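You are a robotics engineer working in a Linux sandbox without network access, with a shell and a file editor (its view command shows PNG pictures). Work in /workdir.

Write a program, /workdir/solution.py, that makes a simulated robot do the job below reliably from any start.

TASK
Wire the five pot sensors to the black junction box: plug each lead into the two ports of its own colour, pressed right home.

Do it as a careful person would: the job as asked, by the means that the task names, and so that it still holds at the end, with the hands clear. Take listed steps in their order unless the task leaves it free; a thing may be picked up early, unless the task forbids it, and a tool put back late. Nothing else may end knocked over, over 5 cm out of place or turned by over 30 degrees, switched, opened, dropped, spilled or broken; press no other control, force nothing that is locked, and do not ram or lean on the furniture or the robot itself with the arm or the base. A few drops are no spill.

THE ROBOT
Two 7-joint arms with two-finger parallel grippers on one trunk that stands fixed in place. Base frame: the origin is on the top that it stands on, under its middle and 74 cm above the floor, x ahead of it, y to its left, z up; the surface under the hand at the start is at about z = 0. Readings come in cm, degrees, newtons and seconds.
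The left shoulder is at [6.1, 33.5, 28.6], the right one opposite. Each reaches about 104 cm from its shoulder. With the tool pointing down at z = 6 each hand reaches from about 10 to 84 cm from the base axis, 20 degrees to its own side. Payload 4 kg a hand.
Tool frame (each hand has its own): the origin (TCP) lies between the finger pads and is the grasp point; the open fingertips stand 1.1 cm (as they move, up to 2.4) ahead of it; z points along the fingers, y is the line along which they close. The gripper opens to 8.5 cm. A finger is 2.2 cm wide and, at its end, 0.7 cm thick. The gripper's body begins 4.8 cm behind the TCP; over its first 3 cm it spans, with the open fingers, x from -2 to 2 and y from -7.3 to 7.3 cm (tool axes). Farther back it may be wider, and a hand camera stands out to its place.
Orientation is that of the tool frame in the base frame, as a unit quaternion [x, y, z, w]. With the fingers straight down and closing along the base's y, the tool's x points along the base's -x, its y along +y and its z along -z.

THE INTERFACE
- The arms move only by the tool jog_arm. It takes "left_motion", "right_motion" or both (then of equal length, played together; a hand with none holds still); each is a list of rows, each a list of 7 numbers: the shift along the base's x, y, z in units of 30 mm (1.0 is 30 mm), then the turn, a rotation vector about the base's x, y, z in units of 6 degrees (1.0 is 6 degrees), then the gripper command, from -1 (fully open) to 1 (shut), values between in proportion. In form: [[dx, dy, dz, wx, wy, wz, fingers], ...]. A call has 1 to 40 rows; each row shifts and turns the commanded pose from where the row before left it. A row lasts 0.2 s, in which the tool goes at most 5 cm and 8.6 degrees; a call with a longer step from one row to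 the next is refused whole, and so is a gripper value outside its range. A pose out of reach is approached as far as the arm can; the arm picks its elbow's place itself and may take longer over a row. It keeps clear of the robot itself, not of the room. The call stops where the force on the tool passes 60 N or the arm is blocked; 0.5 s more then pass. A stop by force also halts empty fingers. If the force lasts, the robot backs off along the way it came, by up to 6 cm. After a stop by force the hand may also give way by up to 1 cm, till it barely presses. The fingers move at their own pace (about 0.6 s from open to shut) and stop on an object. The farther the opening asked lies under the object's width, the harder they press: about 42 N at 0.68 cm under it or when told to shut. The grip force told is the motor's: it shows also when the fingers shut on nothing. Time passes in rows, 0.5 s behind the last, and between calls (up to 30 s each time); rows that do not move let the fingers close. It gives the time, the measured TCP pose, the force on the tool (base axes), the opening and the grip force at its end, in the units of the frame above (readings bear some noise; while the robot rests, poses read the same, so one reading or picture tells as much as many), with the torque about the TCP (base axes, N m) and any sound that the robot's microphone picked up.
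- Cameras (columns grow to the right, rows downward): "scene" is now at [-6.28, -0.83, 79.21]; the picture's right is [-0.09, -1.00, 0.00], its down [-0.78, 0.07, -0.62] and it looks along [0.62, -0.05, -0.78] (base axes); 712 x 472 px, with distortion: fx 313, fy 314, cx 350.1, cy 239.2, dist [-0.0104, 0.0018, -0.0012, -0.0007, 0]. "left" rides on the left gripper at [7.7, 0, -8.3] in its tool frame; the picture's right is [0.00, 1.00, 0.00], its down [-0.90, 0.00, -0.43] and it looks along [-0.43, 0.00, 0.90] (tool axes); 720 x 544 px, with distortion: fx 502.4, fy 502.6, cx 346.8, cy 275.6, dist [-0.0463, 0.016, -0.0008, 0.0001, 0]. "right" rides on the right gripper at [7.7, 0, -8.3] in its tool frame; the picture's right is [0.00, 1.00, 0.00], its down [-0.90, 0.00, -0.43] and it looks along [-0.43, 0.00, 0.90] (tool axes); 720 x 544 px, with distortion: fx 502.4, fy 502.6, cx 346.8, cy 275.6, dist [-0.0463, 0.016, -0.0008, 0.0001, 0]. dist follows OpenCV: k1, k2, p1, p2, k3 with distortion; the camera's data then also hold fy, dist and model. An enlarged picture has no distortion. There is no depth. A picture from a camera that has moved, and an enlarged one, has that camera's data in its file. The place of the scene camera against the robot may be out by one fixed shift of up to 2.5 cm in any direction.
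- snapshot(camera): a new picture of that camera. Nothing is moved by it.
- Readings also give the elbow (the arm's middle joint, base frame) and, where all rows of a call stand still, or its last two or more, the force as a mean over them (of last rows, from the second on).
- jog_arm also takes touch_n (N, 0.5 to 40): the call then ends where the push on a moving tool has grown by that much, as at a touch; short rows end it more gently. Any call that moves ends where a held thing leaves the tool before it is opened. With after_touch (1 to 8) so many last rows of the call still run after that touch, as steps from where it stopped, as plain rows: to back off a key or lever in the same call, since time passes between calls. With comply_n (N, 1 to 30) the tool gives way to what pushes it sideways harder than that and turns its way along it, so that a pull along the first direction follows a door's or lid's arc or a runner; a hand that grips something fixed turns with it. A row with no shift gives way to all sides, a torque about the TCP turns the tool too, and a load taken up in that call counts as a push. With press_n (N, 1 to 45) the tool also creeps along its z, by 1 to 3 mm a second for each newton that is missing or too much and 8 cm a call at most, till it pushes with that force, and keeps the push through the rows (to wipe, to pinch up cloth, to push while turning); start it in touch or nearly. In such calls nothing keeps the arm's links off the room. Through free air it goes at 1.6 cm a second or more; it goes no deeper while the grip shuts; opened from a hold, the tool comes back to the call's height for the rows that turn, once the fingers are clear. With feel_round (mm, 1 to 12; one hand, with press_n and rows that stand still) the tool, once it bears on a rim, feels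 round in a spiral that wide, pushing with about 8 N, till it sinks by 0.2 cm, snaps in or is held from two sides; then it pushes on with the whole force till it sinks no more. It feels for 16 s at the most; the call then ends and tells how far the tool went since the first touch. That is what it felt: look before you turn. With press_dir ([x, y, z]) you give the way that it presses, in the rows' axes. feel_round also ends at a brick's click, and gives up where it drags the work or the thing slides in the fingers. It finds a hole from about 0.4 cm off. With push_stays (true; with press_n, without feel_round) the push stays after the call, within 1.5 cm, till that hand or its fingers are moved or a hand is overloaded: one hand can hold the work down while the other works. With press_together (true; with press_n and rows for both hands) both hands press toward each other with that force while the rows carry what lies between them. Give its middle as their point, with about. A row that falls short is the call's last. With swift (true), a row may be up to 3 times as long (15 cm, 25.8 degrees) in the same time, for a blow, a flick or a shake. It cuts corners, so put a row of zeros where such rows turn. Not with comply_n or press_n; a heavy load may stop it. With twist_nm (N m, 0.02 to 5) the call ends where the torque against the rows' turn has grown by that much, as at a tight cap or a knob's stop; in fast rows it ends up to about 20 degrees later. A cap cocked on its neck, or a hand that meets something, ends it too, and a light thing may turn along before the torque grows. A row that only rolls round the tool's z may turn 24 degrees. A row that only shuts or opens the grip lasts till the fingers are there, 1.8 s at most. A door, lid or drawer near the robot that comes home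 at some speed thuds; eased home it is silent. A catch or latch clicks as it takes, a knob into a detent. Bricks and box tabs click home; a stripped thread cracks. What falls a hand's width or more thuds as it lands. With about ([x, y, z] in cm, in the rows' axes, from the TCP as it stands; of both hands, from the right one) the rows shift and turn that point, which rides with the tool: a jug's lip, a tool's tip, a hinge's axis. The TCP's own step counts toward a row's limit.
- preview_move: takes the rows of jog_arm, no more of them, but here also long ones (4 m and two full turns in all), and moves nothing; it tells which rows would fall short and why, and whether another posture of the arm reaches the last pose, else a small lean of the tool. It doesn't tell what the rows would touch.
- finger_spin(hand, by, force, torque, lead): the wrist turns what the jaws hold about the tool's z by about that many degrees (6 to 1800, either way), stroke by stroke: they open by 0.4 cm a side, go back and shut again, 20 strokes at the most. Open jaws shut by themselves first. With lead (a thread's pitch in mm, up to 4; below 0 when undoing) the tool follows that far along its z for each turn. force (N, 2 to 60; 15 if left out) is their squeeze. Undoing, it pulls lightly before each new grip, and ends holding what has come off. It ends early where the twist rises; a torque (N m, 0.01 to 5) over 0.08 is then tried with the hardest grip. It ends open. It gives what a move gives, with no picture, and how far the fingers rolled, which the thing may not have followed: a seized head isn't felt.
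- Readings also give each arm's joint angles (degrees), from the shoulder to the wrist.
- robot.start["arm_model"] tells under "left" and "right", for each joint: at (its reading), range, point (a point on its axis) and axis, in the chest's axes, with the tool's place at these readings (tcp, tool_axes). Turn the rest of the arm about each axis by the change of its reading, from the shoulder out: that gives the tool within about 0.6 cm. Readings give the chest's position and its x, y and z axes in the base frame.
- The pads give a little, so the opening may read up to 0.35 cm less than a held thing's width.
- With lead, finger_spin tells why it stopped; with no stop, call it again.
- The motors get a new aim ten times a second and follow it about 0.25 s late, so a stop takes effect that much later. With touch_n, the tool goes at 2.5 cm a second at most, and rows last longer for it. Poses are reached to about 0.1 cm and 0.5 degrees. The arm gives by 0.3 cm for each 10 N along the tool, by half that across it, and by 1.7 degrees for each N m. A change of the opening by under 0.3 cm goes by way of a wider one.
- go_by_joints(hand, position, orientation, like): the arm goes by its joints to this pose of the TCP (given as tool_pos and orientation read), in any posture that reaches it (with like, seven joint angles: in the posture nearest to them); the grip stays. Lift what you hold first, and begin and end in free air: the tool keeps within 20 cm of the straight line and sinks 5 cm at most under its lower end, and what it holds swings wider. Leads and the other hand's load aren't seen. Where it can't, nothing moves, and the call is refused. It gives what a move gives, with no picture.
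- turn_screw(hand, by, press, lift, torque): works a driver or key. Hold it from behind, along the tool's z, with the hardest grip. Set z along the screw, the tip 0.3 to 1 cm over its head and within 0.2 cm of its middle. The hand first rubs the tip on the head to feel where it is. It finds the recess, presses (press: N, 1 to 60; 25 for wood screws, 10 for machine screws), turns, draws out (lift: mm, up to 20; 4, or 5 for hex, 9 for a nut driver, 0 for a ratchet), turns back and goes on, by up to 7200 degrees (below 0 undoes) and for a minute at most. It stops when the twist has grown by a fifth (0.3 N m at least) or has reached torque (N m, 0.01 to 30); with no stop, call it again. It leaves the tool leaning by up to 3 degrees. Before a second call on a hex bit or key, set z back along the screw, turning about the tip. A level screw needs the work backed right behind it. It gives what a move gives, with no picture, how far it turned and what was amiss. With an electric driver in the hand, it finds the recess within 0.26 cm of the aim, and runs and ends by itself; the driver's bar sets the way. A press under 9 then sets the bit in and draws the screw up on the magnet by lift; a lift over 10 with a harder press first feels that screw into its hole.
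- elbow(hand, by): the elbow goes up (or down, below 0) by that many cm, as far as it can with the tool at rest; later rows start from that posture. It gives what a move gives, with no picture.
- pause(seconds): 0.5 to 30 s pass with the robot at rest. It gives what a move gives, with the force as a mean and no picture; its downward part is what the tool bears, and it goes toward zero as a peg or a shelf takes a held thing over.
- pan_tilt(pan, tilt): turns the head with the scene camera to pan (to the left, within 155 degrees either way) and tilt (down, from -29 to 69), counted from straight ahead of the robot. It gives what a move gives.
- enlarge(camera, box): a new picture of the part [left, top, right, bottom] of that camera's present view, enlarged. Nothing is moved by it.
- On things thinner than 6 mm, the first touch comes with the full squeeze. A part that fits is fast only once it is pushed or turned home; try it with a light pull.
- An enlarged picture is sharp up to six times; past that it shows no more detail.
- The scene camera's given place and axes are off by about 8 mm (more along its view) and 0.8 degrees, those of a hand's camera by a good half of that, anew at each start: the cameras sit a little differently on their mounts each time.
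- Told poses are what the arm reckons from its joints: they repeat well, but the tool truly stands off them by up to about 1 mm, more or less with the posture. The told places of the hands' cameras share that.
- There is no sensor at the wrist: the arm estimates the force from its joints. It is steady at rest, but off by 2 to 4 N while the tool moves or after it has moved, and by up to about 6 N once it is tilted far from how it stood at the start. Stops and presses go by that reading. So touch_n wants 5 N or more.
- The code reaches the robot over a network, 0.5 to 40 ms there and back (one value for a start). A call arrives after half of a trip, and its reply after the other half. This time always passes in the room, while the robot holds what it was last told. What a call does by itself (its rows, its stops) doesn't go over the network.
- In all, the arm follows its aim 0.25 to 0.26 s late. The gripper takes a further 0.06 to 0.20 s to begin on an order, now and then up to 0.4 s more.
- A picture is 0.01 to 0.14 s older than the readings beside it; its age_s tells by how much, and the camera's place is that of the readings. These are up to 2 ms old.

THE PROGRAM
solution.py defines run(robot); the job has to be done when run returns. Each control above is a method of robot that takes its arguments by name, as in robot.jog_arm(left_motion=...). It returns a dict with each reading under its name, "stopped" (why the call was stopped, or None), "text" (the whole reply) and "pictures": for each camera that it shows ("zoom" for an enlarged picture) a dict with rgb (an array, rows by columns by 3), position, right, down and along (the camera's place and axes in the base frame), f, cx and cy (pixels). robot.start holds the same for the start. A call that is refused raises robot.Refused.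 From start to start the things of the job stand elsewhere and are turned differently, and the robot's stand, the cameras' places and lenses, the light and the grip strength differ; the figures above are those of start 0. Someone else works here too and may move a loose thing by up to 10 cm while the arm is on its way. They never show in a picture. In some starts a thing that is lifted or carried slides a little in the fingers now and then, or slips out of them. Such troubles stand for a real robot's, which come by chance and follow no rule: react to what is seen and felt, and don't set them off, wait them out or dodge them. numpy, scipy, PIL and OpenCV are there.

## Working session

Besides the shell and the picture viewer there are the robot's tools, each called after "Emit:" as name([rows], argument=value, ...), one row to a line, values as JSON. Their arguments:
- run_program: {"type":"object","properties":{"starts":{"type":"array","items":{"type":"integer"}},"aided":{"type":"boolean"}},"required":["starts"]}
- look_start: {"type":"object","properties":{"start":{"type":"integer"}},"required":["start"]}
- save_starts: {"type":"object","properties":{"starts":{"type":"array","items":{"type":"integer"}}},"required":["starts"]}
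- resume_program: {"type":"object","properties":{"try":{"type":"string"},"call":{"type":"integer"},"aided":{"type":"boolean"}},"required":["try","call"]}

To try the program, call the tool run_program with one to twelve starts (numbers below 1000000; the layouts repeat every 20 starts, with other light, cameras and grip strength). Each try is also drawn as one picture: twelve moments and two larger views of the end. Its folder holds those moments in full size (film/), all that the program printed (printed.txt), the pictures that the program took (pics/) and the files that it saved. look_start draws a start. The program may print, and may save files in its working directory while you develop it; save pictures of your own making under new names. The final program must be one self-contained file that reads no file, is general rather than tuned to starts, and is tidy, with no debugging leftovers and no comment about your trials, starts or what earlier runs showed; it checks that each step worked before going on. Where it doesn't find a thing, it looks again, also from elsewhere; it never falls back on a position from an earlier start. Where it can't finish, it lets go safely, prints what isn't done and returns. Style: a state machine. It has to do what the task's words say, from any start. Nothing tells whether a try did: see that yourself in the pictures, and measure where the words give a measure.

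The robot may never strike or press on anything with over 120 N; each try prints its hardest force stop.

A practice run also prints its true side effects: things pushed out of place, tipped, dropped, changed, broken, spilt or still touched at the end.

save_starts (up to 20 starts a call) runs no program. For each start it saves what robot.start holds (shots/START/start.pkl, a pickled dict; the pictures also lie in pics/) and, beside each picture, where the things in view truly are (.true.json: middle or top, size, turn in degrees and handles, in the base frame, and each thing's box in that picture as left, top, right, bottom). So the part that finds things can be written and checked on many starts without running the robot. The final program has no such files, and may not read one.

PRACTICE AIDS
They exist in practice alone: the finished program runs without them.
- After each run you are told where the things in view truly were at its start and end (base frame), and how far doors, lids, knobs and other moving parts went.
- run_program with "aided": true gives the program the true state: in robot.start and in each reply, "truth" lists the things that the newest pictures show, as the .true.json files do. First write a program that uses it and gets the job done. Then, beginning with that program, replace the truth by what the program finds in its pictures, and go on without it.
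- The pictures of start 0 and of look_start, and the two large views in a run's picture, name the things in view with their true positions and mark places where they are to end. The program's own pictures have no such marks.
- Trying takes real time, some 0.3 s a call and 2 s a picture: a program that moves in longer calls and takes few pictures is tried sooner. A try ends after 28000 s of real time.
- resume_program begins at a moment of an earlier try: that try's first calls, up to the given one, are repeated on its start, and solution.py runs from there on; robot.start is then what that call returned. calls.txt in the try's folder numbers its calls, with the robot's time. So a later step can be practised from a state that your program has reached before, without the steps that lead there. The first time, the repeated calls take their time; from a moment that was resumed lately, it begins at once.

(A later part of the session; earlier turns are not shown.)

```bash
cd /workdir; cat src/a_base.py src/b_kin.py src/c_rig.py src/f_plan.py
```

```text
from collections import Counter
from itertools import product
from typing import NamedTuple

import cv2
import numpy as np
from scipy import ndimage
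from scipy.optimize import least_squares, linear_sum_assignment
from scipy.spatial.transform import Rotation

HANDS = ("left", "right")
OTHER = {"left": "right", "right": "left"}
SIDE = {"left": 1, "right": -1}
UP = np.array([0.0, 0.0, 1.0])


# --------------------------------------------------------------------------- geometry

def unit(v):
    v = np.asarray(v, float)
    return v / np.linalg.norm(v, axis=-1, keepdims=True)


def turn(rotvec):
    return cv2.Rodrigues(np.asarray(rotvec, float))[0]


def rotvec(matrix):
    return Rotation.from_matrix(matrix).as_rotvec()


def heading(degrees):
    a = np.radians(degrees)
    return np.array([np.cos(a), np.sin(a), 0.0])


def bearing(v):
    return float(np.degrees(np.arctan2(v[1], v[0])))


def wrapped(degrees):
    return (degrees + 180.0) % 360.0 - 180.0


def angle_between(a, b):
    return float(np.degrees(np.arccos(np.clip(unit(a) @ unit(b), -1, 1))))


def slant(azimuth, tilt):
    """Tool axes: fingers `tilt` degrees off the vertical toward `azimuth`, camera underneath."""
    h, t = heading(azimuth), np.radians(tilt)
    z = h * np.sin(t) - UP * np.cos(t)
    x = -h * np.cos(t) - UP * np.sin(t)
    return np.column_stack([x, np.cross(z, x), z])


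def blend(a, b, s):
    """The pose a share s of the way from pose a to pose b; a pose is (position, axes)."""
    return a[0] + s * (b[0] - a[0]), turn(s * rotvec(b[1] @ a[1].T)) @ a[1]


def crossing(starts, ends):
    """The point nearest to the lines through these pairs of points."""
    across = [np.eye(3) - np.outer(d, d) for d in unit(np.subtract(ends, starts))]
    return np.linalg.solve(sum(across), sum(a @ start for a, start in zip(across, starts)))


# --------------------------------------------------------------------------- arm model

class Kinematics:
    """One arm's joints: where they put the tool, and which postures reach a pose."""

    def __init__(self, start, hand):
        model = start["arm_model"][hand]
        chest = np.array(start["chest position"])
        self.zero = np.radians(model["at"])
        self.low, self.high = np.radians(model["range"]).T
        self.points = np.array(model["point"]) + chest
        self.axes = unit(model["axis"])
        self.tcp = np.array(model["tcp"]) + chest
        self.tool = Rotation.from_matrix(np.array(model["tool_axes"]).T).as_matrix()

    def chain(self, q):
        """Tool position, tool axes, joint points and joint axes at the angles q."""
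        R, t, points, axes = np.eye(3), np.zeros(3), [], []
        for point, axis, angle in zip(self.points, self.axes, q - self.zero):
            points.append(R @ point + t)
            axes.append(R @ axis)
            R = R @ turn(axis * angle)
            t = points[-1] - R @ point
        return R @ self.tcp + t, R @ self.tool, np.array(points), np.array(axes)

    def _error(self, q, pose):
        p, R, points, axes = self.chain(q)
        error = np.r_[(pose[0] - p) / 100, cv2.Rodrigues(pose[1] @ R.T)[0].ravel()]
        return error, np.vstack([np.cross(axes, p - points).T / 100, axes.T]), points, axes

    def step_to(self, q, pose):
        """The posture after the least joint motion to a nearby pose, as jog_arm moves."""
        for _ in range(6):
            error, J, _, _ = self._error(q, pose)
            if np.linalg.norm(error) < 1e-3:
                return q
            q = q + J.T @ np.linalg.solve(J @ J.T + 1e-5 * np.eye(6), error)
        return None

    def margin(self, q):
        """Degrees left to the nearest joint limit."""
        return float(np.degrees(np.minimum(q - self.low, self.high - q).min()))

    def posture(self, pose, swivel=0.0):
        """Joint angles for a pose with the elbow up, or swung to the left by `swivel` degrees."""
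        shoulder = self.points[1]
        upper, fore = np.linalg.norm(self.points[3] - shoulder), np.linalg.norm(self.points[5] - self.points[3])
        wrist = pose[0] - pose[1][:, 2] * np.linalg.norm(self.tcp - self.points[5])
        span = np.linalg.norm(wrist - shoulder)
        if not abs(upper - fore) + 5 < span < upper + fore - 0.5:
            return None
        line = (wrist - shoulder) / span
        along = (upper ** 2 - fore ** 2 + span ** 2) / (2 * span)
        out = turn(-line * np.radians(swivel)) @ unit(UP - line * line[2])
        elbow = shoulder + along * line + np.sqrt(upper ** 2 - along ** 2) * out
        side = np.cross(line, out)
        q = np.radians([0.0, 30.0, 0.0, 90.0, 0.0, 60.0, 0.0])
        q[0] = np.radians(bearing(line)) * np.sign(self.axes[0][2])
        _, R, _, axes = self.chain(q)
        q[6] += rotvec(pose[1] @ R.T) @ axes[6]
        for _ in range(60):
            error, J, points, axes = self._error(q, pose)
            error = np.r_[error, side @ (elbow - points[3]) / 100]
            if np.linalg.norm(error) < 1e-4:
                q = (q + np.pi) % (2 * np.pi) - np.pi
                return q if self.margin(q) > 0 else None
            J = np.vstack([J, np.r_[np.cross(axes[:3], points[3] - points[:3]) @ side / 100, np.zeros(4)]])
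            dq = np.linalg.solve(J.T @ J + 1e-5 * np.eye(7), J.T @ error)
            q = q + dq * min(1.0, 0.4 / np.abs(dq).max())
        return None


# --------------------------------------------------------------------------- moving

def grip_for(width):
    return float(np.clip(1 - 2 * width / 8.5, -1, 1))


class Rig:
    """The robot with its latest readings."""

    def __init__(self, robot):
        self.robot = robot
        self.reading = robot.start
        self.arm = {h: Kinematics(robot.start, h) for h in HANDS}
        self.grip = {h: 1.0 if robot.start[h + "_finger_force"] > 5 else grip_for(self.width(h)) for h in HANDS}

    def call(self, control, **arguments):
        reply = getattr(self.robot, control)(**arguments)
        if "left_tool_pos" in reply:
            self.reading = reply
        return reply

    def pose(self, hand):
        return (np.array(self.reading[hand + "_tool_pos"], float),
                Rotation.from_quat(self.reading[hand + "_orientation"]).as_matrix())

    def joints(self, hand):
        return np.radians(self.reading[hand + "_joint angles"])

    def width(self, hand):
        return self.reading[hand + "_width"]

    def force(self, hand):
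        return np.array(self.reading[hand + "_wrist_force"], float)

    def _sampled(self, ways, speed, spin):
        """Each hand's way through its poses, cut into rows of equal number that start and end gently."""
        legs = {}
        for hand, poses in ways.items():
            poses = [self.pose(hand)] + list(poses)
            lengths = [max(np.linalg.norm(b[0] - a[0]) / speed,
                           np.degrees(np.linalg.norm(rotvec(b[1] @ a[1].T))) / spin, 1e-6)
                       for a, b in zip(poses, poses[1:])]
            legs[hand] = poses, lengths
        count = max(len(lengths) for _, lengths in legs.values())
        seconds = np.max([np.pad(lengths, (0, count - len(lengths))) for _, lengths in legs.values()], axis=0)
        marks = np.r_[0, np.cumsum(seconds)]
        rows = int(np.ceil(marks[-1] / 0.2 * 1.3))
        pace = np.minimum(1, np.minimum(np.arange(rows) + 0.5, rows - 0.5 - np.arange(rows)) / max(0.22 * rows, 0.5))
        places = np.interp(np.cumsum(pace) / pace.sum() * marks[-1], marks, np.arange(count + 1))
        sampled = {}
        for hand, (poses, _) in legs.items():
            poses = poses + [poses[-1]] * (count + 2 - len(poses))
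            sampled[hand] = [poses[0]] + [blend(poses[int(s)], poses[int(s) + 1], s % 1) for s in places]
        return sampled

    def move(self, ways, speed=22.0, spin=40.0, **options):
        """Take each hand through its poses; returns why it was stopped, or None."""
        rows = {}
        for hand, poses in self._sampled(ways, speed, spin).items():
            rows[hand] = [[*map(float, (b[0] - a[0]) / 3), *map(float, np.degrees(rotvec(b[1] @ a[1].T)) / 6),
                           self.grip[hand]] for a, b in zip(poses, poses[1:])]
        for first in range(0, len(next(iter(rows.values()))), 40):
            reply = self.call("jog_arm", **{h + "_motion": r[first:first + 40] for h, r in rows.items()}, **options)
            if reply["stopped"]:
                return reply["stopped"]
        return None

    def shift(self, hand, by, **options):
        p, R = self.pose(hand)
        return self.move({hand: [(p + by, R)]}, **options)

    def stay(self, hand, rows=1, **options):
        return self.call("jog_arm", **{hand + "_motion": [[0.0] * 6 + [self.grip[hand]]] * rows}, **options)

    def set_fingers(self, hand, width):
        if self.grip[hand] != grip_for(width):
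            self.grip[hand] = grip_for(width)
            self.stay(hand)

    def set_both_fingers(self, width):
        self.grip = {hand: grip_for(width) for hand in HANDS}
        self.call("jog_arm", **{hand + "_motion": [[0.0] * 6 + [self.grip[hand]]] for hand in HANDS})

    def go_by_joints(self, hand, pose, q):
        return self.call("go_by_joints", hand=hand, position=[float(v) for v in pose[0]],
                         orientation=[float(v) for v in Rotation.from_matrix(pose[1]).as_quat()],
                         like=[float(v) for v in np.degrees(q)])["stopped"]


# --------------------------------------------------------------------------- keeping clear

HAND_BALLS = np.array([  # x, y, z in the tool frame, and radius
    [0, 2.0, 1.2, 1.2], [0, -2.0, 1.2, 1.2], [0, 3.0, -2.2, 2.0], [0, -3.0, -2.2, 2.0],
    [0, 4.6, -6.5, 2.2], [0, -4.6, -6.5, 2.2], [-1, 0, -10.5, 4.8], [8.2, 0, -10.4, 2.8],
    [5, 2.2, -16.2, 3.8], [5, -2.2, -16.2, 3.8], [0, 0, -19, 4.6], [0, 0, -25, 4.6], [0, 0, -31, 5.3]])
TRUNK_BALLS = np.array([[-1.0, 0, z, 4.5] for z in range(4, 70, 6)] + [[-6.0, 0, 79, 9.0]])
SWIVELS = (0, 15, -15, 30, -30, 45, -45)
ARCH_HEIGHT, TETHER = 13.0, 34.0


class Trouble(Exception):
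    """A step did not come off."""


class Planner(Rig):
    """Moves that keep the arms off the wall, the table, the board and each other."""

    def __init__(self, robot):
        super().__init__(robot)
        self.wall, self.board, self.clutter = -np.inf, None, 0.0

    def balls(self, hand, q):
        """The arm as a chain of balls: the hand's first, those near the shoulder last."""
        p, R, points, _ = self.arm[hand].chain(q)
        share = np.linspace(0, 1, 7)[1:, None]
        centres = np.vstack([p + HAND_BALLS[:, :3] @ R.T, points[5] + share * (points[3] - points[5]),
                             points[3] + share * (points[1] - points[3]), points[0]])
        return centres, np.r_[HAND_BALLS[:, 3], [5.0] * 5, [6.0] * 4, [5.5] * 4]

    def gaps(self, hand, q, other):
        """Free space from the arm to the wall, the table, the board, the trunk and the other arm's balls."""
        centres, radii = self.balls(hand, q)
        between = lambda c, r: (np.linalg.norm(centres[:, None] - c, axis=-1) - radii[:, None] - r).min()
        return np.array([(centres[:, 1] - radii).min() - self.wall, (centres[:, 2] - radii).min(),
                         (self.board.distance(centres) - radii).min(),
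                         between(TRUNK_BALLS[:, :3], TRUNK_BALLS[:, 3]), between(*other) if other else np.inf])

    def other_balls(self, hand):
        return self.balls(OTHER[hand], self.joints(OTHER[hand]))

    def posture(self, hand, pose, other=None, swivels=SWIVELS):
        """The cost and the angles of the best posture for a pose; the cost is infinite if none is clear."""
        best = (np.inf, None)
        for swivel in swivels:
            q = self.arm[hand].posture(pose, swivel) if abs(swivel) / 15 < best[0] else None
            if q is None:
                continue
            gaps, margin = self.gaps(hand, q, other), self.arm[hand].margin(q)
            if margin < 4 or np.any(gaps < [0.7, -0.3, 0.3, 0.5, 1.0]):
                continue
            straight_wrist = max(32 - abs(np.degrees(q[5])), 0)
            cost = (abs(swivel) / 15 + max(20 - margin, 0) / 3 + straight_wrist / 3
                    + np.maximum([4, 0, 2, 4, 7] - gaps, 0).sum())
            best = min(best, (cost, q), key=lambda option: option[0])
        return best

    def _leg_cost(self, hand, a, b, other, floor, anchor):
        """Seconds for a move by the joints, plus a charge for passing close to things or pulling a lead taut."""
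        degrees = np.degrees(np.abs(b - a).max())
        shares = np.linspace(0, 1, int(degrees / 5) + 3)[:, None]
        postures = a + shares * (b - a)
        gaps = np.array([self.gaps(hand, q, other) for q in postures])
        least = np.minimum([3.0, floor, 3.0, 1.0, 3.0], np.minimum(gaps[0], gaps[-1]) - 0.3)
        path = np.array([self.arm[hand].chain(q)[0] for q in postures])
        excess = np.maximum(least - gaps.min(0), 0).sum()
        if anchor is not None:
            excess += max(np.linalg.norm(path - anchor, axis=1).max() - TETHER, 0)
        stray = np.linalg.norm(path - path[0] - shares * (path[-1] - path[0]), axis=1).max()
        sag = min(path[0, 2], path[-1, 2]) - path[:, 2].min()
        brushes = np.mean(self.board.distance(path, self.clutter) < 4)
        return 1 + degrees / 20 * (1 + 2 * brushes) + 100 * excess + 3 * max(stray - 15, sag - 3.5, 0)

    def route(self, hand, pose, floor, swivels, anchor):
        """Postures that lead to a pose with the hand at least `floor` over the table on the way."""
        other, start = self.other_balls(hand), self.joints(hand)
        goal = self.posture(hand, pose, other, swivels)[1]
        if goal is None:
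            raise Trouble(f"the {hand} hand cannot reach {np.round(pose[0])}")
        best = (self._leg_cost(hand, start, goal, other, floor, anchor), [goal])
        if best[0] > 1.5 + np.degrees(np.abs(goal - start).max()) / 20:
            here, height = self.pose(hand), max(floor + 3, ARCH_HEIGHT + 9)
            home = np.array([33.0, 24.0 * SIDE[hand], max(height, 28)])
            stations = [(np.r_[p[:2], max(p[2], height)], R) for p, R in (here, blend(here, pose, 0.5), pose)]
            stations += [(home, R) for R in (here[1], pose[1])]
            first, middle, last, home_first, home_last = [self.posture(hand, s, other)[1] for s in stations]
            for vias in ([first], [middle], [last], [home_first], [home_last], [first, last], [first, middle, last],
                         [first, home_last], [home_first, last], [home_first, home_last]):
                if all(q is not None for q in vias):
                    way = [start, *vias, goal]
                    cost = sum(self._leg_cost(hand, a, b, other, floor, anchor) for a, b in zip(way, way[1:]))
                    best = min(best, (cost, way[1:]), key=lambda option: option[0])
        if best[0] > 150:
            raise Trouble(f"the {hand} hand has no clear way to {np.round(pose[0])}")
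        return best[1]

    def glide(self, ways, **options):
        stopped = self.move(ways, **options)
        if stopped:
            raise Trouble(f"the move was stopped: {stopped}")
        for hand, poses in ways.items():
            if np.linalg.norm(self.pose(hand)[0] - poses[-1][0]) > 1.2:
                raise Trouble(f"the {hand} hand fell short of {np.round(poses[-1][0])}")

    def swing(self, pivot, goal, speed=18.0):
        """Take both hands to their goals, one on an arc round the other, so that a lead between them stays
        stretched: a slack one would hook over a gripper."""
        other, start = OTHER[pivot], {hand: self.pose(hand) for hand in HANDS}
        first, last = (poses[other][0] - poses[pivot][0] for poses in (start, goal))
        ways = {hand: [] for hand in HANDS}
        for s in np.linspace(0, 1, 7)[1:]:
            span = (1 - s) * np.linalg.norm(first) + s * np.linalg.norm(last)
            chord = span * unit((1 - s) * unit(first) + s * unit(last))
            ways[pivot].append(blend(start[pivot], goal[pivot], s))
            ways[other].append((ways[pivot][-1][0] + chord, blend(start[other], goal[other], s)[1]))
        self.glide(ways, speed=speed)

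    def facing(self, hand, position, azimuth):
        """The pose with the fingers straight down and as near that heading as the last joint allows."""
        limit = bearing(position - self.arm[hand].points[1]) - 28
        return position, slant(min(wrapped(azimuth), limit), 0)

    def travel(self, hand, pose, floor=8.0, swivels=SWIVELS, anchor=None):
        """Go to a pose in a sound posture; `anchor` is where the far end of a lead in this hand is fixed."""
        here = self.pose(hand)
        if np.linalg.norm(pose[0] - here[0]) < 8 and np.linalg.norm(rotvec(pose[1] @ here[1].T)) < np.radians(15):
            return self.glide({hand: [pose]})
        route = self.route(hand, pose, floor, swivels, anchor)
        for q in route:
            station = pose if q is route[-1] else self.arm[hand].chain(q)[:2]
            try:
                stopped = self.go_by_joints(hand, station, q)
            except self.robot.Refused:
                stopped = self.move({hand: [station]})
            if stopped:
                raise Trouble(f"the {hand} hand was stopped: {stopped}")
```

```bash
cd /workdir; cat src/d_view.py src/e_plug.py src/g_eyes.py src/e_board.py
```

```text
# --------------------------------------------------------------------------- pictures

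class View:
    """A picture with its camera. `mount` is how far the camera truly sits off its told place."""

    def __init__(self, picture, camera, mount):
        self.picture, self.camera, self.mount = picture, camera, mount
        self.rgb = picture["rgb"]
        told = np.column_stack([picture[k] for k in ("right", "down", "along")])
        self.position = picture["position"] + told @ mount[:3]
        self.axes = told @ turn(mount[3:])
        self.focal = np.array([picture["f"], picture.get("fy", picture["f"])], float)
        self.centre = np.array([picture["cx"], picture["cy"]], float)
        self.size = np.array(self.rgb.shape[1::-1])

    def mounted(self, mount):
        return View(self.picture, self.camera, mount)

    def project(self, points):
        local = (points - self.position) @ self.axes
        depth = np.maximum(local[..., 2], 1e-3)
        x, y = np.clip(local[..., 0] / depth, -4, 4), np.clip(local[..., 1] / depth, -4, 4)
        if self.picture.get("dist") is not None:
            k1, k2, p1, p2, k3 = self.picture["dist"]
            r2 = np.minimum(x * x + y * y, 2.5)
            gain = 1 + r2 * (k1 + r2 * (k2 + r2 * k3))
            x, y = (x * gain + 2 * p1 * x * y + p2 * (r2 + 2 * x * x),
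                    y * gain + 2 * p2 * x * y + p1 * (r2 + 2 * y * y))
        return np.stack([x, y], -1) * self.focal + self.centre

    def on_level(self, pixel, z):
        """The point at height z that shows at a pixel; None above the horizon."""
        aim = np.array(pixel, float)
        for _ in range(3):
            ray = self.axes @ np.r_[(aim - self.centre) / self.focal, 1]
            aim += pixel - self.project(self.position + ray)
        return self.position + ray * (z - self.position[2]) / ray[2] if ray[2] < -0.1 else None

    def shows(self, points, border=1):
        pixels = self.project(points)
        return np.all((pixels >= border) & (pixels <= self.size - 1 - border), axis=-1)

    def scale(self, point):
        """Pixels to a centimetre at that point."""
        return self.focal[0] / max((point - self.position) @ self.axes[:, 2], 1.0)

    def sample(self, points, layer=None):
        """The picture's colours, or a layer's values, where the points appear."""
        return pick_out(self.rgb.astype(np.float32) if layer is None else layer, self.project(points))


def pick_out(layer, pixels):
    flat = pixels.reshape(-1, 2).astype(np.float32)
    rows = np.pad(flat, ((0, -len(flat) % 512), (0, 0))).reshape(-1, 512, 2)
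    values = cv2.remap(layer, rows, None, cv2.INTER_LINEAR, borderMode=cv2.BORDER_REPLICATE)
    return values.reshape(-1, *layer.shape[2:])[:len(flat)].reshape(pixels.shape[:-1] + layer.shape[2:])


def level_grid(low, high, step, z):
    """Points of a level plane, rows along x and columns along y."""
    x, y = np.meshgrid(np.arange(low[0], high[0], step), np.arange(low[1], high[1], step), indexing="ij")
    return np.stack([x, y, np.full_like(x, z)], -1)


def ring(count):
    a = np.arange(count) * 2 * np.pi / count
    return np.stack([np.cos(a), np.sin(a), np.zeros(count)], -1)


def tint(rgb):
    """Colour without brightness: the three channels' logarithms less their mean."""
    logs = np.log(np.asarray(rgb, np.float32) + 8)
    return logs - logs.mean(-1, keepdims=True)


# --------------------------------------------------------------------------- plugs in pictures

TINTS = {"red": (0.90, -0.40, -0.50), "yellow": (0.82, 0.70, -1.52), "green": (-0.47, 0.74, -0.27),
         "blue": (-0.76, -0.10, 0.86), "white": (0.0, 0.0, 0.0)}
WOOD_TINT = np.float32([0.24, 0.04, -0.28])
BODY_RADIUS, BOOT_RADIUS, BODY_END, PIN_END = 0.73, 0.45, 1.3, 2.3


class Plug(NamedTuple):
    """The middle of a plug's body, and the direction in which its pin points."""
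    centre: np.ndarray
    axis: np.ndarray

    @property
    def tip(self):
        return self.centre + PIN_END * self.axis

    def carried(self, pose):
        return Plug(pose[0] + pose[1] @ self.centre, pose[1] @ self.axis)

    def seen_from(self, pose):
        return Plug(pose[1].T @ (self.centre - pose[0]), pose[1].T @ self.axis)


def ramp(values, low, high):
    return np.clip((values - low) / (high - low), 0, 1).astype(np.float32)


class Sight:
    """A view sorted into what has one lead's colour and what is as black as a plug's boot."""

    def __init__(self, view, colour, white):
        self.view, self.colour = view, colour
        self.rgb = cv2.GaussianBlur(view.rgb.astype(np.float32), (0, 0), 0.7)
        hue, bright = tint(self.rgb) - white, self.rgb.max(2)
        level = np.percentile(bright[::8, ::8], 70)
        self.black = 1 - ramp(bright / level, 0.3, 0.55)
        self.wood = 1 - ramp(np.linalg.norm(hue - WOOD_TINT, axis=2), 0.14, 0.22)
        if colour == "white":
            self.coloured = (1 - ramp(np.linalg.norm(hue, axis=2), 0.10, 0.26)) * ramp(bright / level, 0.4, 0.8)
        else:
            strength = np.linalg.norm(TINTS[colour])
            along = hue @ unit(TINTS[colour])
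            across = np.sqrt(np.maximum((hue ** 2).sum(2) - along ** 2, 0))
            if colour == "green":  # light off the table turns it olive
                across = np.maximum(across - 0.4, 0)
            self.coloured = ramp((along - 1.5 * across) / strength ** 2, 0.16, 0.36)

    def add_pale(self):
        """A white plug that stands is lit by the table and takes its colour, but stays paler than the wood round it."""
        small = cv2.resize(self.view.rgb, None, fx=0.25, fy=0.25, interpolation=cv2.INTER_AREA)
        ground = cv2.resize(cv2.medianBlur(small, 61), tuple(self.view.size)).astype(np.float32)
        rgb = cv2.GaussianBlur(self.rgb, (0, 0), 1.2)
        paler = (tint(ground) - tint(rgb)) @ unit(WOOD_TINT)
        shade = np.minimum(np.abs(np.log((rgb.max(2) + 1) / (ground.max(2) + 1))), 0.3)
        self.coloured = np.maximum(self.coloured, ramp(paler + 0.12 * shade, 0.04, 0.08) * (1 - self.black))

    def likeness(self, centres, axes):
        """How much the picture looks like a plug at each of these places: about 1 where it is one."""
        side = unit(np.cross(axes, centres - self.view.position))

        def mean(layer, along, across):
            s, w = np.array([(s, w) for s in along for w in across]).T[:, :, None]
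            return self.view.sample(centres[:, None] + s * axes[:, None] + w * side[:, None], layer).mean(1)

        return (0.7 * mean(self.coloured, (-1.05, -0.5, 0, 0.5, 1.05), (-0.5, 0, 0.5))
                - 0.3 * mean(self.coloured, (-1, 0, 1), (-1.05, 1.05))
                - 0.2 * mean(self.coloured, (1.85, -1.9), (-0.55, 0.55))
                + 0.3 * mean(self.black, (-1.75, -2.0), (-0.1, 0.1))
                + 0.1 * mean(self.coloured, (-2.7, -3.0), (0,)))

    def blobs(self, z):
        """Points at height z behind those patches of the colour that are thick enough and lie amid wood."""
        depth = cv2.distanceTransform((self.coloured > 0.5).astype(np.uint8), cv2.DIST_L2, 5)
        rows, columns = np.nonzero((depth > 2) & (depth >= ndimage.maximum_filter(depth, 9)))
        order = np.argsort(-depth[rows, columns])[:400]
        points = []
        for row, column in zip(rows[order], columns[order]):
            point = self.view.on_level(np.array([column, row]), z)
            if (point is not None and 0.33 < depth[row, column] / self.view.scale(point) < 1.6
                    and all(np.linalg.norm(point - other) > 1.0 for other in points)
                    and self.view.sample(point + 2.6 * ring(24), self.wood).mean() > 0.4):
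                points.append(point)
        return points

    def best_near(self, point, axes, offsets):
        centres = np.repeat(point + offsets, len(axes), axis=0)
        axes = np.tile(axes, (len(offsets), 1))
        likeness = self.likeness(centres, axes)
        return float(likeness.max()), Plug(centres[likeness.argmax()], axes[likeness.argmax()])

    def plugs(self, z, axes, wanted, least=0.8):
        """Plugs with their middles at height z and their pins along one of the axes, the likeliest first."""
        offsets = level_grid((-0.75, -0.75), (0.8, 0.8), 0.25, 0).reshape(-1, 3)
        found = [self.best_near(point, axes, offsets) for point in self.blobs(z) if wanted(point)]
        plugs = []
        for likeness, plug in sorted(found, key=lambda option: -option[0]):
            if (likeness > least and self.view.shows(plug.centre + np.outer([-2.6, 2.6], plug.axis)).all()
                    and all(np.linalg.norm(plug.centre - other.centre) > 1.3 for other in plugs)):
                plugs.append(plug)
        return plugs

    def lying(self, wanted):
        fits = [fit_plug([self], plug, lying_flat) for plug in self.plugs(0.7, ring(36), wanted)]
        return [plug for plug, share in fits if share > 0.45][:2]

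    def standing(self, spot):
        """The likeliest plug that stands on its pin near the spot, or None."""
        if self.colour == "white":
            self.add_pale()
        axes = unit(level_grid((-0.45, -0.45), (0.5, 0.5), 0.15, -1).reshape(-1, 3))
        for plug in self.plugs(PIN_END, axes, lambda point: np.linalg.norm(point - spot) < 12, 0.65)[:1]:
            return fit_plug([self], plug, lambda p: [p.tip[2] / 0.05, *p.axis[:2] / 0.3])[0]
        return None

    def lag(self, plug):
        """How far behind that place along its axis a plug shows, by the foot of its black boot; None if it does not."""
        side = unit(np.cross(plug.axis, plug.centre - self.view.position))
        lags = np.arange(-1.6, 2.0, 0.02)
        foot = plug.centre - np.outer(BODY_END + lags, plug.axis) + BOOT_RADIUS * np.cross(plug.axis, side)
        strip = foot[:, None] + np.outer((-0.12, 0, 0.12), side)
        bright = np.log(self.view.sample(strip, self.rgb).max(-1) + 8).mean(1)
        coloured = self.view.sample(strip, self.coloured).mean(1)
        places = np.arange(45, len(lags) - 25)
        step = np.array([bright[i - 8:i].mean() - (bright[i + 1:i + 9].mean() + bright[i + 1:i + 25].mean()) / 2
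                         for i in places])
        body = np.array([coloured[i - 45:i - 2].mean() for i in places])
        best = np.argmax(step * body)
        return float(lags[places[best]]) if step[best] > 0.4 and body[best] > 0.5 else None

    def clutter(self, plug):
        """How much else lies where the fingers come down beside a lying plug, or across the plug itself."""
        side = np.cross(plug.axis, UP)
        patch = lambda across: np.array([plug.centre + s * plug.axis + w * side
                                         for s in np.linspace(-1.2, 1.2, 13) for w in across])
        other = np.clip(1 - self.wood - self.black, 0, 1)
        beside = self.view.sample(patch(np.outer([-1, 1], np.arange(1.1, 2.4, 0.15)).ravel()), other).mean()
        return float(2 * beside + 1 - self.view.sample(patch((-0.3, 0, 0.3)), self.coloured).mean())

    def edges(self, plug, reach):
        """Points of the plug's outline, the outline's normals in the picture, and where the edge shows."""
        points, outward, on_boot = outline(plug, self.view.position)
        pixels = self.view.project(points)
        normals = unit(self.view.project(points + 0.05 * outward) - pixels)
        scale = self.view.scale(plug.centre)
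        steps = np.linspace(-1, 1, 61) * (reach + 0.12) * scale
        where = pixels[:, None] + steps[:, None] * normals[:, None]
        profile = np.where(on_boot[:, None], pick_out(self.black, where), pick_out(self.coloured, where))
        width = max(int(round(0.12 * scale / (steps[1] - steps[0]))), 2)
        fall = ndimage.correlate1d(profile, np.r_[np.ones(width), 0, -np.ones(width)] / width, mode="nearest")
        peak = (fall * (1 - 0.3 * np.abs(steps / steps[-1]))).argmax(1)
        clear = (fall[np.arange(len(peak)), peak] > 0.3) & self.view.shows(points)
        fine = steps[peak, None] + np.linspace(-1, 1, 17) * max(0.07 * scale, 3)
        change = (np.diff(pick_out(self.rgb, pixels[:, None] + fine[..., None] * normals[:, None]), axis=1) ** 2).sum(2)
        along = ((fine[:, 1:] + fine[:, :-1]) / 2 * change).sum(1) / (change.sum(1) + 1e-9)
        return points[clear], normals[clear], (pixels + along[:, None] * normals)[clear], len(points)


def outline(plug, eye):
    """Points on a plug's outline as seen from `eye`, their outward directions, and which lie on the boot."""
    ray = plug.centre - eye
    side = unit(np.cross(plug.axis, ray))
    away = np.cross(side, plug.axis)
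    marks = [(s * plug.axis + w * BODY_RADIUS * side, w * side, 0) for s in np.linspace(-1.1, 1.1, 9) for w in (-1, 1)]
    for rim in (BODY_END * plug.axis, -BODY_END * plug.axis):
        faces_camera = (ray + rim) @ rim < 0
        for angle in np.radians((-60, -50, -42, 42, 50, 60) if faces_camera else np.arange(-54, 55, 12)):
            out = np.sin(angle) * side + np.cos(angle) * away * (1 if faces_camera else -1)
            normal = np.cross(np.cross(plug.axis, out), ray)
            marks.append((rim + (BODY_RADIUS - 0.04) * out, unit(normal * np.sign(normal @ rim)), 0))
    marks += [(s * plug.axis + w * (0.645 + 0.15 * s) * side, w * side, 1)
              for s in (-1.75, -1.9, -2.05, -2.2) for w in (-1, 1)]
    offsets, outward, on_boot = map(np.array, zip(*marks))
    return plug.centre + offsets, outward, on_boot


def fit_plug(sights, plug, prior, reaches=(0.45, 0.25, 0.12)):
    """Fit a plug's outline to the sights. `prior` gives further misfits, in standard deviations.
    Returns the plug and the least share of its outline that a sight bears out."""
    for reach in reaches:
        edges = [sight.edges(plug, reach) for sight in sights]
        square = np.linalg.svd(plug.axis[None])[2][1:]

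        def moved(x):
            R = turn(x[3:] @ square)
            return Plug(plug.centre + x[:3], R @ plug.axis), R

        def gaps(x):
            new, R = moved(x)
            return [((sight.view.project(new.centre + (points - plug.centre) @ R.T) - seen) * normals).sum(1)
                    / sight.view.scale(plug.centre) for sight, (points, normals, seen, _) in zip(sights, edges)]

        def misfit(x):
            gap = np.concatenate(gaps(x)) / 0.04
            return np.r_[np.sign(gap) * np.sqrt(np.log1p(gap ** 2)), prior(moved(x)[0]), x / 3]

        x = least_squares(misfit, np.zeros(5), method="lm", max_nfev=120).x
        share = min((np.abs(gap) < 0.09).sum() / edge[3] for gap, edge in zip(gaps(x), edges))
        plug = moved(x)[0]
    return plug, share


def lying_flat(plug):
    return [(plug.centre[2] - 0.7) / 0.05, plug.axis[2] / 0.03]


# --------------------------------------------------------------------------- looking

class Eyes:
    """The cameras, with what is known of how they sit on their mounts."""

    def __init__(self, rig):
        self.rig = rig
        self.mounts = {camera: np.zeros(6) for camera in (*HANDS, "scene")}
        self.first = {camera: View(picture, camera, np.zeros(6))
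                      for camera, picture in rig.robot.start["pictures"].items()}
        self.discs, self.white, self.in_tool = [], {}, {}
        for hand in HANDS:
            p, R = rig.pose(hand)
            self.in_tool[hand] = R.T @ (self.first[hand].position - p), R.T @ self.first[hand].axes

    def snapshot(self, camera):
        return View(self.rig.call("snapshot", camera=camera)["pictures"][camera], camera, self.mounts[camera])

    def expected(self, hand, pose):
        """The hand's camera as it stands at that pose of the tool."""
        offset, axes = self.in_tool[hand]
        right, down, along = (pose[1] @ axes).T
        return View(dict(self.first[hand].picture, position=pose[0] + pose[1] @ offset,
                         right=right, down=down, along=along), hand, self.mounts[hand])

    def close_up(self, hand, point, radius):
        """An enlarged picture of what lies within `radius` of a point."""
        view = self.expected(hand, self.rig.pose(hand))
        half = min(radius * view.scale(point) / view.size[1], 0.49) * view.size
        middle = np.clip(view.project(point), half + 1, view.size - half - 1)
        box = [int(v) for v in (*(middle - half), *(middle + half))]
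        return View(self.rig.call("enlarge", camera=hand, box=box)["pictures"]["zoom"], hand, self.mounts[hand])

    def aimed(self, hand, axes, point, distance):
        """The pose with these axes in which the point shows, clear of the fingers, at that distance."""
        offset, camera = self.in_tool[hand]
        return point - axes @ (offset + distance * camera @ unit([0, -0.12, 1])), axes

    def sight(self, view, colour):
        return Sight(view.mounted(self.mounts[view.camera]), colour, self.white[view.camera])

    def note_discs(self, view, board):
        """Keep where the ports' discs show in a view, and their tints."""
        for i, port in enumerate(board.ports):
            centre = disc_centre(view, port, 0.7)
            if centre is not None:
                hue = np.median(tint(view.sample(centre + ring(24))), axis=0)
                self.discs.append((view, i, view.project(centre), hue))

    def calibrate(self, hand, board):
        """Fit the cameras' mounts and the board's place to the discs noted so far; returns the board."""
        if sum(view.camera == hand for view, *_ in self.discs) < 14:
            raise Trouble(f"too few ports show in the {hand} hand's pictures")

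        def misfit(x):
            ports, mounts = Board(*x[:3]).ports, dict(zip(HANDS, (x[3:9], x[9:])))
            views = {view: view.mounted(mounts[view.camera]) for view in {view for view, *_ in self.discs}}
            gaps = [views[view].project(ports[i]) - pixel for view, i, pixel, _ in self.discs]
            return np.r_[np.ravel(gaps), x[3:] * np.tile([1, 1, 1, 60, 60, 60], 2)]

        start = np.r_[board.origin[:2], board.yaw, self.mounts["left"], self.mounts["right"]]
        fit = least_squares(misfit, start, loss="soft_l1", x_scale="jac")
        if np.median(np.abs(fit.fun)) > 2.5:
            raise Trouble("the pictures of the board disagree")
        self.mounts.update(left=fit.x[3:9], right=fit.x[9:])
        return Board(*fit.x[:3])

    def name_ports(self):
        """Each port's colour; the white discs also give each camera's white."""
        boldest = [max((hue for _, i, _, hue in self.discs if i == port), key=np.linalg.norm, default=None)
                   for port in range(len(PORTS))]
        if any(hue is None for hue in boldest):
            raise Trouble("a port was not seen")
        names = []
        for row in (np.array(boldest[:5]), np.array(boldest[5:])):
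            hues = row - min(row, key=np.linalg.norm)
            misfit = np.linalg.norm(hues[:, None] - 0.8 * np.array(list(TINTS.values())), axis=-1)
            names += [list(TINTS)[k] for k in linear_sum_assignment(misfit)[1]]
        for hand in HANDS:
            whites = [hue for view, i, _, hue in self.discs if view.camera == hand and names[i] == "white"]
            if not whites:
                raise Trouble(f"the {hand} camera saw no white port")
            self.white[hand] = np.median(whites, axis=0).astype(np.float32)
        return names


# --------------------------------------------------------------------------- the sensor board

PORTS = np.array([[-1.87, 6.49 * k, 4.0] for k in range(-2, 3)] + [[7.04, 4.66 * k, 3.8] for k in range(-2, 3)])
DISC_RADIUS = 1.385


class Board:
    """The board's place; its x runs from the pots to the junction box. Ports 0-4 are sensors', 5-9 the box's."""

    def __init__(self, x, y, yaw):
        self.origin, self.yaw = np.array([x, y, 0.0]), yaw
        self.axes = turn(UP * np.radians(yaw))
        self.ports = self.origin + PORTS @ self.axes.T

    def distance(self, points, height=5.5):
        """How far points are from the box that holds the board up to that height."""
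        local = (points - self.origin) @ self.axes
        return np.linalg.norm(np.maximum(np.abs(local) - [11, 16.5, height], 0), axis=-1)


class PortMap:
    """How much each place at the ports' height looks like a bright disc on a dark ground. With `layers`,
    one for each port, the disc must also have that port's colour."""
    STEP, BORDER = 0.25, 80

    def __init__(self, view, layers=None):
        self.grid = level_grid((15, -45), (85, 55), self.STEP, 3.9)
        shown = view.shows(self.grid).astype(np.float32)
        radius = np.hypot(*np.mgrid[-9:10, -9:10]) * self.STEP
        disc, ground = (radius > 0.5) & (radius < 1.15), (radius > 1.6) & (radius < 2.05)
        spots = cv2.filter2D(np.log(view.sample(self.grid).max(-1) + 8) * shown, -1,
                             disc / disc.sum() - ground / ground.sum())
        shares = [cv2.filter2D(view.sample(self.grid, layer) * shown, -1, disc / disc.sum()) for layer in layers or []]
        self.maps = [np.pad(np.clip(spots, -0.3, 0.6) * share, self.BORDER) for share in shares or [1] * len(PORTS)]

    def _cells(self, points):
        return np.rint(points[:, :2] / self.STEP).astype(int) + self.BORDER

    def match(self, board):
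        return np.mean([spots[i, j] for spots, (i, j) in zip(self.maps, self._cells(board.ports - self.grid[0, 0]))])

    def best(self):
        """The board's place that matches best, and the strength of the match."""
        rows, columns = self.grid.shape[:2]
        best = (None, -1.0)
        for yaw in np.arange(-90, 90, 1.5):
            cells = self._cells(Board(0, 0, yaw).ports)
            match = sum(spots[i:i + rows, j:j + columns] for spots, (i, j) in zip(self.maps, cells)) / len(PORTS)
            if match.max() > best[1]:
                best = (Board(*self.grid.reshape(-1, 3)[match.argmax(), :2], yaw), float(match.max()))
        return best


def disc_centre(view, guess, slack):
    """The middle of the coloured disc within `slack` of a guess, from its rim; None if that is not seen."""
    spokes = ring(48)
    if not view.shows(guess + 1.5 * spokes).all():
        return None
    bright = view.rgb.max(2).astype(np.float32)
    for reach in (slack, 0.3):
        radii = np.arange(max(DISC_RADIUS - reach - 0.1, 0.3), DISC_RADIUS + reach + 0.1, 0.02)
        profile = view.sample(guess + spokes[:, None] * radii[:, None], bright)
        fall = profile[:, :-6] - profile[:, 6:]
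        near = np.abs(np.arange(fall.shape[1]) - fall.argmax(1)[:, None]) < 8
        weight = np.maximum(fall - 0.5 * fall.max(1, keepdims=True), 0) * near + 1e-9
        rim = spokes[:, :2] * (weight @ radii[3:-3] / weight.sum(1))[:, None]
        fit = least_squares(lambda c: np.linalg.norm(rim - c[:2], axis=1) - c[2], [0, 0, DISC_RADIUS],
                            loss="cauchy", f_scale=0.04)
        guess = guess + [fit.x[0], fit.x[1], 0]
    on_rim = (np.abs(fit.fun) < 0.07) & (fall.max(1) > 4)
    return guess if on_rim.mean() > 0.7 and abs(fit.x[2] - DISC_RADIUS) < 0.12 else None


def right_edge(view):
    """The y at which the wooden top ends on the right, where the wall stands."""
    grid = level_grid((15, -95), (68, -36), 0.25, 0.0)
    colour = tint(view.sample(grid))
    warmth = np.where(view.shows(grid), colour[..., 0] - colour[..., 2], np.nan)
    warmth = np.nanpercentile(np.vstack([warmth, np.zeros(warmth.shape[1])]), 87, axis=0)
    rise = np.convolve(warmth, np.r_[np.ones(12), -np.ones(12)] / 12, "valid")
    return grid[0, 12 + rise.argmax(), 1], rise.max()
```

```bash
cd /workdir; cat dev/dbg.py dev/wrap.py dev/s.sh dev/st.sh dev/v.sh dev/ed.py dev/load.py; ls runs | tail -30
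```

```text
import pickle, time
np.set_printoptions(precision=2, suppress=True, linewidth=170)
LOG=[]; BASE=0
def note(*a):
    with open('dbg.txt','a') as f: print(*a,file=f)
_call=Rig.call
def _logged(self,control,**k):
    t=time.time(); r=_call(self,control,**k); LOG.append((control,k,r))
    s=f"#{len(LOG)+BASE} {control} {time.time()-t:.1f}s"
    if 'left_tool_pos' in r:
        s+=f" t={r['time']}"
        for h in HANDS:
            if h+'_motion' in k or k.get('hand')==h:
                s+=f" {h[0].upper()}{r[h+'_tool_pos']} F{r[h+'_wrist_force']} w{r[h+'_width']}/{r[h+'_finger_force']} J{[round(v) for v in r[h+'_joint angles']]}"
        extra=[l for l in r['text'].split('\n') if not l.startswith(('time','left_','right_','chest','head pan','left joints','right joints','stops so'))]
        if extra: s+=' !! '+' | '.join(extra)
    note(s); return r
Rig.call=_logged
def dump(robot):
    for _,_,r in LOG:
        for p in r.get('pictures',{}).values():
            if 'rgb' in p: p['png']=cv2.imencode('.png',p['rgb'][:,:,::-1])[1].tobytes(); del p['rgb']
    pickle.dump((robot.start,LOG),open('log.pkl','wb'))
def truth(name):
    for _,_,r in LOG[::-1]:
        if r.get('truth'): return [t for t in r['truth'] if t['name']==name]


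import traceback, functools, base64, zlib
def _short(v):
    if isinstance(v,Plug): return f"Plug({v.centre},{v.axis})"
    if isinstance(v,(list,tuple)): return '['+', '.join(_short(x) for x in v)+']'
    if callable(v): return v.__name__
    if isinstance(v,(float,np.floating)): return f"{v:.2f}"
    return str(v)
def _truths(J,c=None):
    t=truth(f"{c or J.colour} plug") or []
    return ' '.join(f"{p['centre']}t{p.get('tilt')}" for p in t)
def enc(v):
    if isinstance(v,Plug): return ('@P',v.centre,v.axis)
    if isinstance(v,Board): return ('@B',*v.origin[:2],v.yaw)
    if isinstance(v,Counter): return ('@C',{(k.__name__ if callable(k) else k):n for k,n in v.items()})
    if isinstance(v,dict): return {k:enc(x) for k,x in v.items()}
    if isinstance(v,list): return [enc(x) for x in v]
    if isinstance(v,set): return set(v)
    return v
def dec(v):
    if isinstance(v,tuple) and v and isinstance(v[0],str) and v[0][0]=='@':
        return Plug(*v[1:]) if v[0]=='@P' else Board(*v[1:]) if v[0]=='@B' else Counter(v[1])
    if isinstance(v,dict): return {k:dec(x) for k,x in v.items()}
    if isinstance(v,list): return [dec(x) for x in v]
    return v
STATES=[]
def _snap(J,name):
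    STATES.append((len(LOG)+BASE,name,pickle.dumps(enc(dict(job={k:v for k,v in J.__dict__.items() if k not in('rig','eyes')},
      rig={k:v for k,v in J.rig.__dict__.items() if k not in('robot','reading','arm')},
      eyes={k:v for k,v in J.eyes.__dict__.items() if k not in('rig','first','discs')})))))
def _traced(name,state):
    f=getattr(Job,name)
    @functools.wraps(f)
    def g(self,*a,**k):
        if state:
            if self.rig.reading.get('time',0)>CAP: raise RuntimeError('time cap')
            note(f"== {self.colour} {name} held={ {h:_short(p) for h,p in self.held.items() if p} }"); _snap(self,name)
        try: r=f(self,*a,**k)
        except Exception as x:
            note(f"** {name} raised {type(x).__name__}: {x}"); raise
        if not state:
            c=[x for x in a if isinstance(x,str) and x in TINTS]
            note(f"-- {name}{[x for x in a if isinstance(x,str)]} -> {_short(r)} TRUTH {_truths(self,*c)}")
        return r
    setattr(Job,name,g)
for _n in 'survey search pick_up hand_over lay_down carry_to_port push_in let_go unplug recover finish inspect set_down'.split():
    if hasattr(Job,_n): _traced(_n,True)
for _n in 'standing_plug line_up plug_lag sweep_port track_board rock'.split():
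    if hasattr(Job,_n): _traced(_n,False)
_th=Job.let_go
def let_go(self):
    h=self.holders()[0]; note(f"-- tip {self.tip_height(h):.2f}"); return _th(self)
Job.let_go=let_go
def _peek(rig):
    sc=View(rig.robot.start['pictures']['scene'],'scene',np.zeros(6))
    px=sc.project(np.array([rig.pose(h)[0]+[0,0,z] for h in HANDS for z in (-4,16)]))
    mid=(px.max(0)+px.min(0))/2; half=min(max(((px.max(0)-px.min(0))/2+25)/sc.size),0.49)*sc.size
    mid=np.clip(mid,half+1,sc.size-half-1)
    rig.call('enlarge',camera='scene',box=[int(v) for v in (*(mid-half),*(mid+half))])
_sw=Planner.swing
def swing(self,*a,**k):
    _sw(self,*a,**k); line=unit(self.pose('right')[0]-self.pose('left')[0])
    t=(self.force('left')@line-self.force('right')@line)/2
    if t>3: note(f"** TENSION {t:.1f}")
    if PEEK: _peek(self)
Planner.swing=swing
PEEK=True
LIMIT=None
RESUME=None
CAP=1050
import os,re
START=int((re.findall(r'start(\d+)',os.getcwd()) or [-1])[-1]); note(os.getcwd(),START)
FIRST={}
_next=Job.next_lead
def next_lead(self):
    if LIMIT and len(self.seated)>=2*LIMIT: self.colour=None; return self.finish if self.inspections else self.inspect
    for c in FIRST.get(START,[]):
        if not all((c,h) in self.seated for h in HANDS) and self.troubles.get(c,0)<3: self.colour=c; self.missed=[]; return self.decide
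    return _next(self)
Job.next_lead=next_lead
class _Proxy:
    def __init__(s,robot,start): s._r=robot; s.start=start
    def __getattr__(s,k): return getattr(s._r,k)
def run(robot):
    global BASE
    if RESUME:
        start,BASE,name,blob=pickle.loads(zlib.decompress(base64.b64decode(RESUME)))
        for p in start['pictures'].values(): p['rgb']=np.zeros(p['rgb'],np.uint8)
        now=robot.start; robot=_Proxy(robot,start); J=Job(robot); d=dec(pickle.loads(blob))
        J.__dict__.update(d['job']); J.rig.__dict__.update(d['rig']); J.eyes.__dict__.update(d['eyes']); J.failures.clear()
        if 'left_tool_pos' in now: J.rig.reading=now
        else: J.rig.reading=start['_reading']
        survey=J.survey
        def first(): J.survey=survey; return getattr(J,name)
        J.survey=first
    else: J=Job(robot)
    try: J.run()
    except Exception: print(traceback.format_exc()[-400:])
    finally:
        dump(robot); b=J.rig.board; pickle.dump(STATES,open('states.pkl','wb'))
        pickle.dump(dict(mounts=J.eyes.mounts,white=J.eyes.white,board=b and (*b.origin[:2],b.yaw),wall=J.rig.wall,names=J.names,stands=J.stands,base=BASE),open('cal.pkl','wb'))
#!/bin/bash
# s.sh RUNPREFIX : troubles only, per start
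for d in /workdir/runs/$1*; do echo "${d##*/} $(grep -o ' t=[0-9.]*' $d/dbg.txt | tail -1) rocks=$(grep -c '^-- rock' $d/dbg.txt) sweeps=$(grep -c '^-- sweep' $d/dbg.txt) looks=$(grep -c '^-- standing' $d/dbg.txt) ho=$(grep -c '^== .* hand_over' $d/dbg.txt) | $(tail -1 $d/printed.txt | cut -c1-120)"
awk '/^#/{n=$1} /^== /{c=$2; s=$3; if(s~/search|unplug|set_down/) print "  ",n,c,s} /^\*\*|track_board.*True/{print "  ",n,c,$0} /leant|thud|heard: pop|out of reach/{sub(/jog_arm.*!!/,"");sub(/go_by.*!!/,"");print "  ",$0}' $d/dbg.txt | sed 's/raised Trouble//; s/the move was stopped: //; s/; the commanded.*//; s/TRUTH.*//' | cut -c1-${W:-130} | head -${N:-8}; done
#!/bin/bash
# standing results per hand-over
awk '/^#/{n=$1} /^== .* hand_over/{f=($0~/\[-?(0\.9|1\.)[0-9]* /)?"flat":"slant"; printf "\n%s %s %s:",n,$2,f} /^-- standing/{h=($0~/left/)?"L":"R"; s=$0; sub(/.*-> /,"",s); t=s; sub(/ TRUTH.*/,"",s); sub(/.*TRUTH /,"",t); gsub(/, /,",",t); k=split(t,a," "); u="?"; for(i=1;i<=k;i++){split(a[i],b,/[],]/); if(b[3]+0<15)u=a[i]}; if(s!="None"){sub(/.*\],\[/,"",s); sub(/ *-0.[0-9]* *\]\)|-1. *\]\)/,"",s); gsub(/ +/," ",s)}; printf " %s{%s}%s",h,s,u}' /workdir/runs/$1/dbg.txt | cut -c1-${W:-210}; echo
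#!/bin/bash
# v.sh RUN [from to] : events only, or all lines between two call numbers
f=$(ls -d /workdir/runs/$1)/dbg.txt
if [ -z "$2" ]; then awk '/^#/{n=$1} /^==|^\*\*|^--/{print n, $0} /heard|stopped/{sub(/jog_arm.*!!/,"");print}' $f | grep -v "changed by as much\|track_board.*None\|== .* \(let_go\|push_in\|carry_to_port\|lay_down\)" | sed 's/ held=.*//; s/TRUTH/T/; s/| stopped in row 3.*//; s/the .* tool went since the first touch://; s/  */ /g; s/, /,/g; s/ == / /; s/ -- / /'| tr -d "'" | cut -c1-${W:-190}
else awk -v a=$2 -v b=$3 '/^#/{n=substr($1,2)+0} n>=a&&n<=b' $f | sed 's/ [0-9.]*s t=/ t=/; s/jog_arm/jog/; s/go_by_joints/gbj/; s/, /,/g' | cut -c1-${W:-230}; fi
def sub(f,a,b,n=1):
    f='/workdir/'+f; s=open(f).read(); assert s.count(a)>=1,(f,a); open(f,'w').write(s.replace(a,b) if n==0 else s.replace(a,b,n))
def between(f,a,b,new):
    f='/workdir/'+f; s=open(f).read(); i=s.index(a); j=s.index(b,i); open(f,'w').write(s[:i]+new+s[j:])
H='src/h_job.py'
import glob,pickle,json,sys,time
for _f in sorted(glob.glob('/workdir/src/*.py')): exec(compile(open(_f).read(),_f,'exec'))
np.set_printoptions(precision=2, suppress=True, linewidth=170)
def shot(i):
    return pickle.load(open(f'/workdir/shots/{i}/start.pkl','rb')), json.load(open(f'/workdir/shots/{i}/pics/000_scene.true.json'))['things']
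def named(T,n): return [t for t in T if t['name']==n]
def tile(ims,cols,path='/workdir/view/a.png',w=None):
    if w: ims=[cv2.resize(i,(w,int(i.shape[0]*w/i.shape[1])),interpolation=cv2.INTER_AREA) for i in ims]
    h=max(i.shape[0] for i in ims); W=max(i.shape[1] for i in ims); ims=[np.pad(i,((0,h-i.shape[0]),(0,W-i.shape[1]),(0,0))) for i in ims]
    while len(ims)%cols: ims.append(np.zeros_like(ims[0]))
    cv2.imwrite(path,np.vstack([np.hstack(ims[i:i+cols]) for i in range(0,len(ims),cols)])[:,:,::-1])
def runlog(d):
    """-> start, [(n,control,args,reply)], {n:(camera,picture)}"""
    s,L=pickle.load(open(glob.glob(f'/workdir/runs/{d}')[0]+'/log.pkl','rb')); P={}
    for n,(c,k,r) in enumerate(L,1):
        for p in r.get('pictures',{}).values():
            if 'png' in p: p['rgb']=cv2.imdecode(np.frombuffer(p['png'],np.uint8),1)[:,:,::-1].copy(); P[n]=(k.get('camera'),p)
    return s,[(n,)+x for n,x in enumerate(L,1)],P
def label(im,t):
    im=np.ascontiguousarray(im); cv2.putText(im,str(t),(4,22),0,.8,(255,255,0),2); return im
import os
def replay(d):
    """Job with calibration of that run; at(n) sets readings to those after call n and returns its view"""
    s,L,P=runlog(d)
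    class R: start=s; Refused=KeyError
    J=Job(R); f=glob.glob(f'/workdir/runs/{d}')[0]+'/cal.pkl'
    if not os.path.exists(f):
        V=[View(P[n][1],P[n][0],np.zeros(6)) for n in sorted(P) if P[n][0]!='scene' and L[n-1][1]=='snapshot']
        V=[v for v in V if v.camera=='left'][:3]+[v for v in V if v.camera=='right'][:3]
        b,t=J.eyes.calibrate(V); names=J.eyes.name_ports(t)
        pickle.dump(dict(mounts=J.eyes.mounts,white=J.eyes.white,board=(*b.origin[:2],b.yaw),wall=-70,names=names,stands={}),open(f,'wb'))
    c=pickle.load(open(f,'rb')); J.eyes.mounts=c['mounts']; J.eyes.white=c['white']; J.rig.board=Board(*c['board']); J.rig.wall=c['wall']; J.names=c['names']; J.stands=c['stands']
    def at(n):
        J.rig.reading=[r for m,_,_,r in L[:n] if 'left_tool_pos' in r][-1]
        if n in P: return View(P[n][1],P[n][0],J.eyes.mounts[P[n][0]])
    return J,L,at
def true_plugs(L,n,col): return [t for t in L[n-1][3].get('truth',[]) if t['name']==col+' plug']
def draw(view,plug,im=None,c=(255,0,255)):
    im=np.ascontiguousarray(view.rgb.copy()) if im is None else im
    for p in view.project(np.vstack([outline(plug,view.position)[0],plug.tip])): cv2.circle(im,tuple(int(round(v*8)) for v in p),10,c,-1,cv2.LINE_AA,3)
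    return im
012_start69
013_start81
013_start84
013_start85
013_start89
013_start96
013_start97
014_start100
014_start101
014_start103
014_start104
014_start106
014_start109
015_start120
015_start122
015_start123
015_start126
015_start127
015_start130
015_start131
015_start134
016_start134
017_start140
017_start142
017_start143
017_start146
017_start147
017_start150
017_start151
017_start154
```

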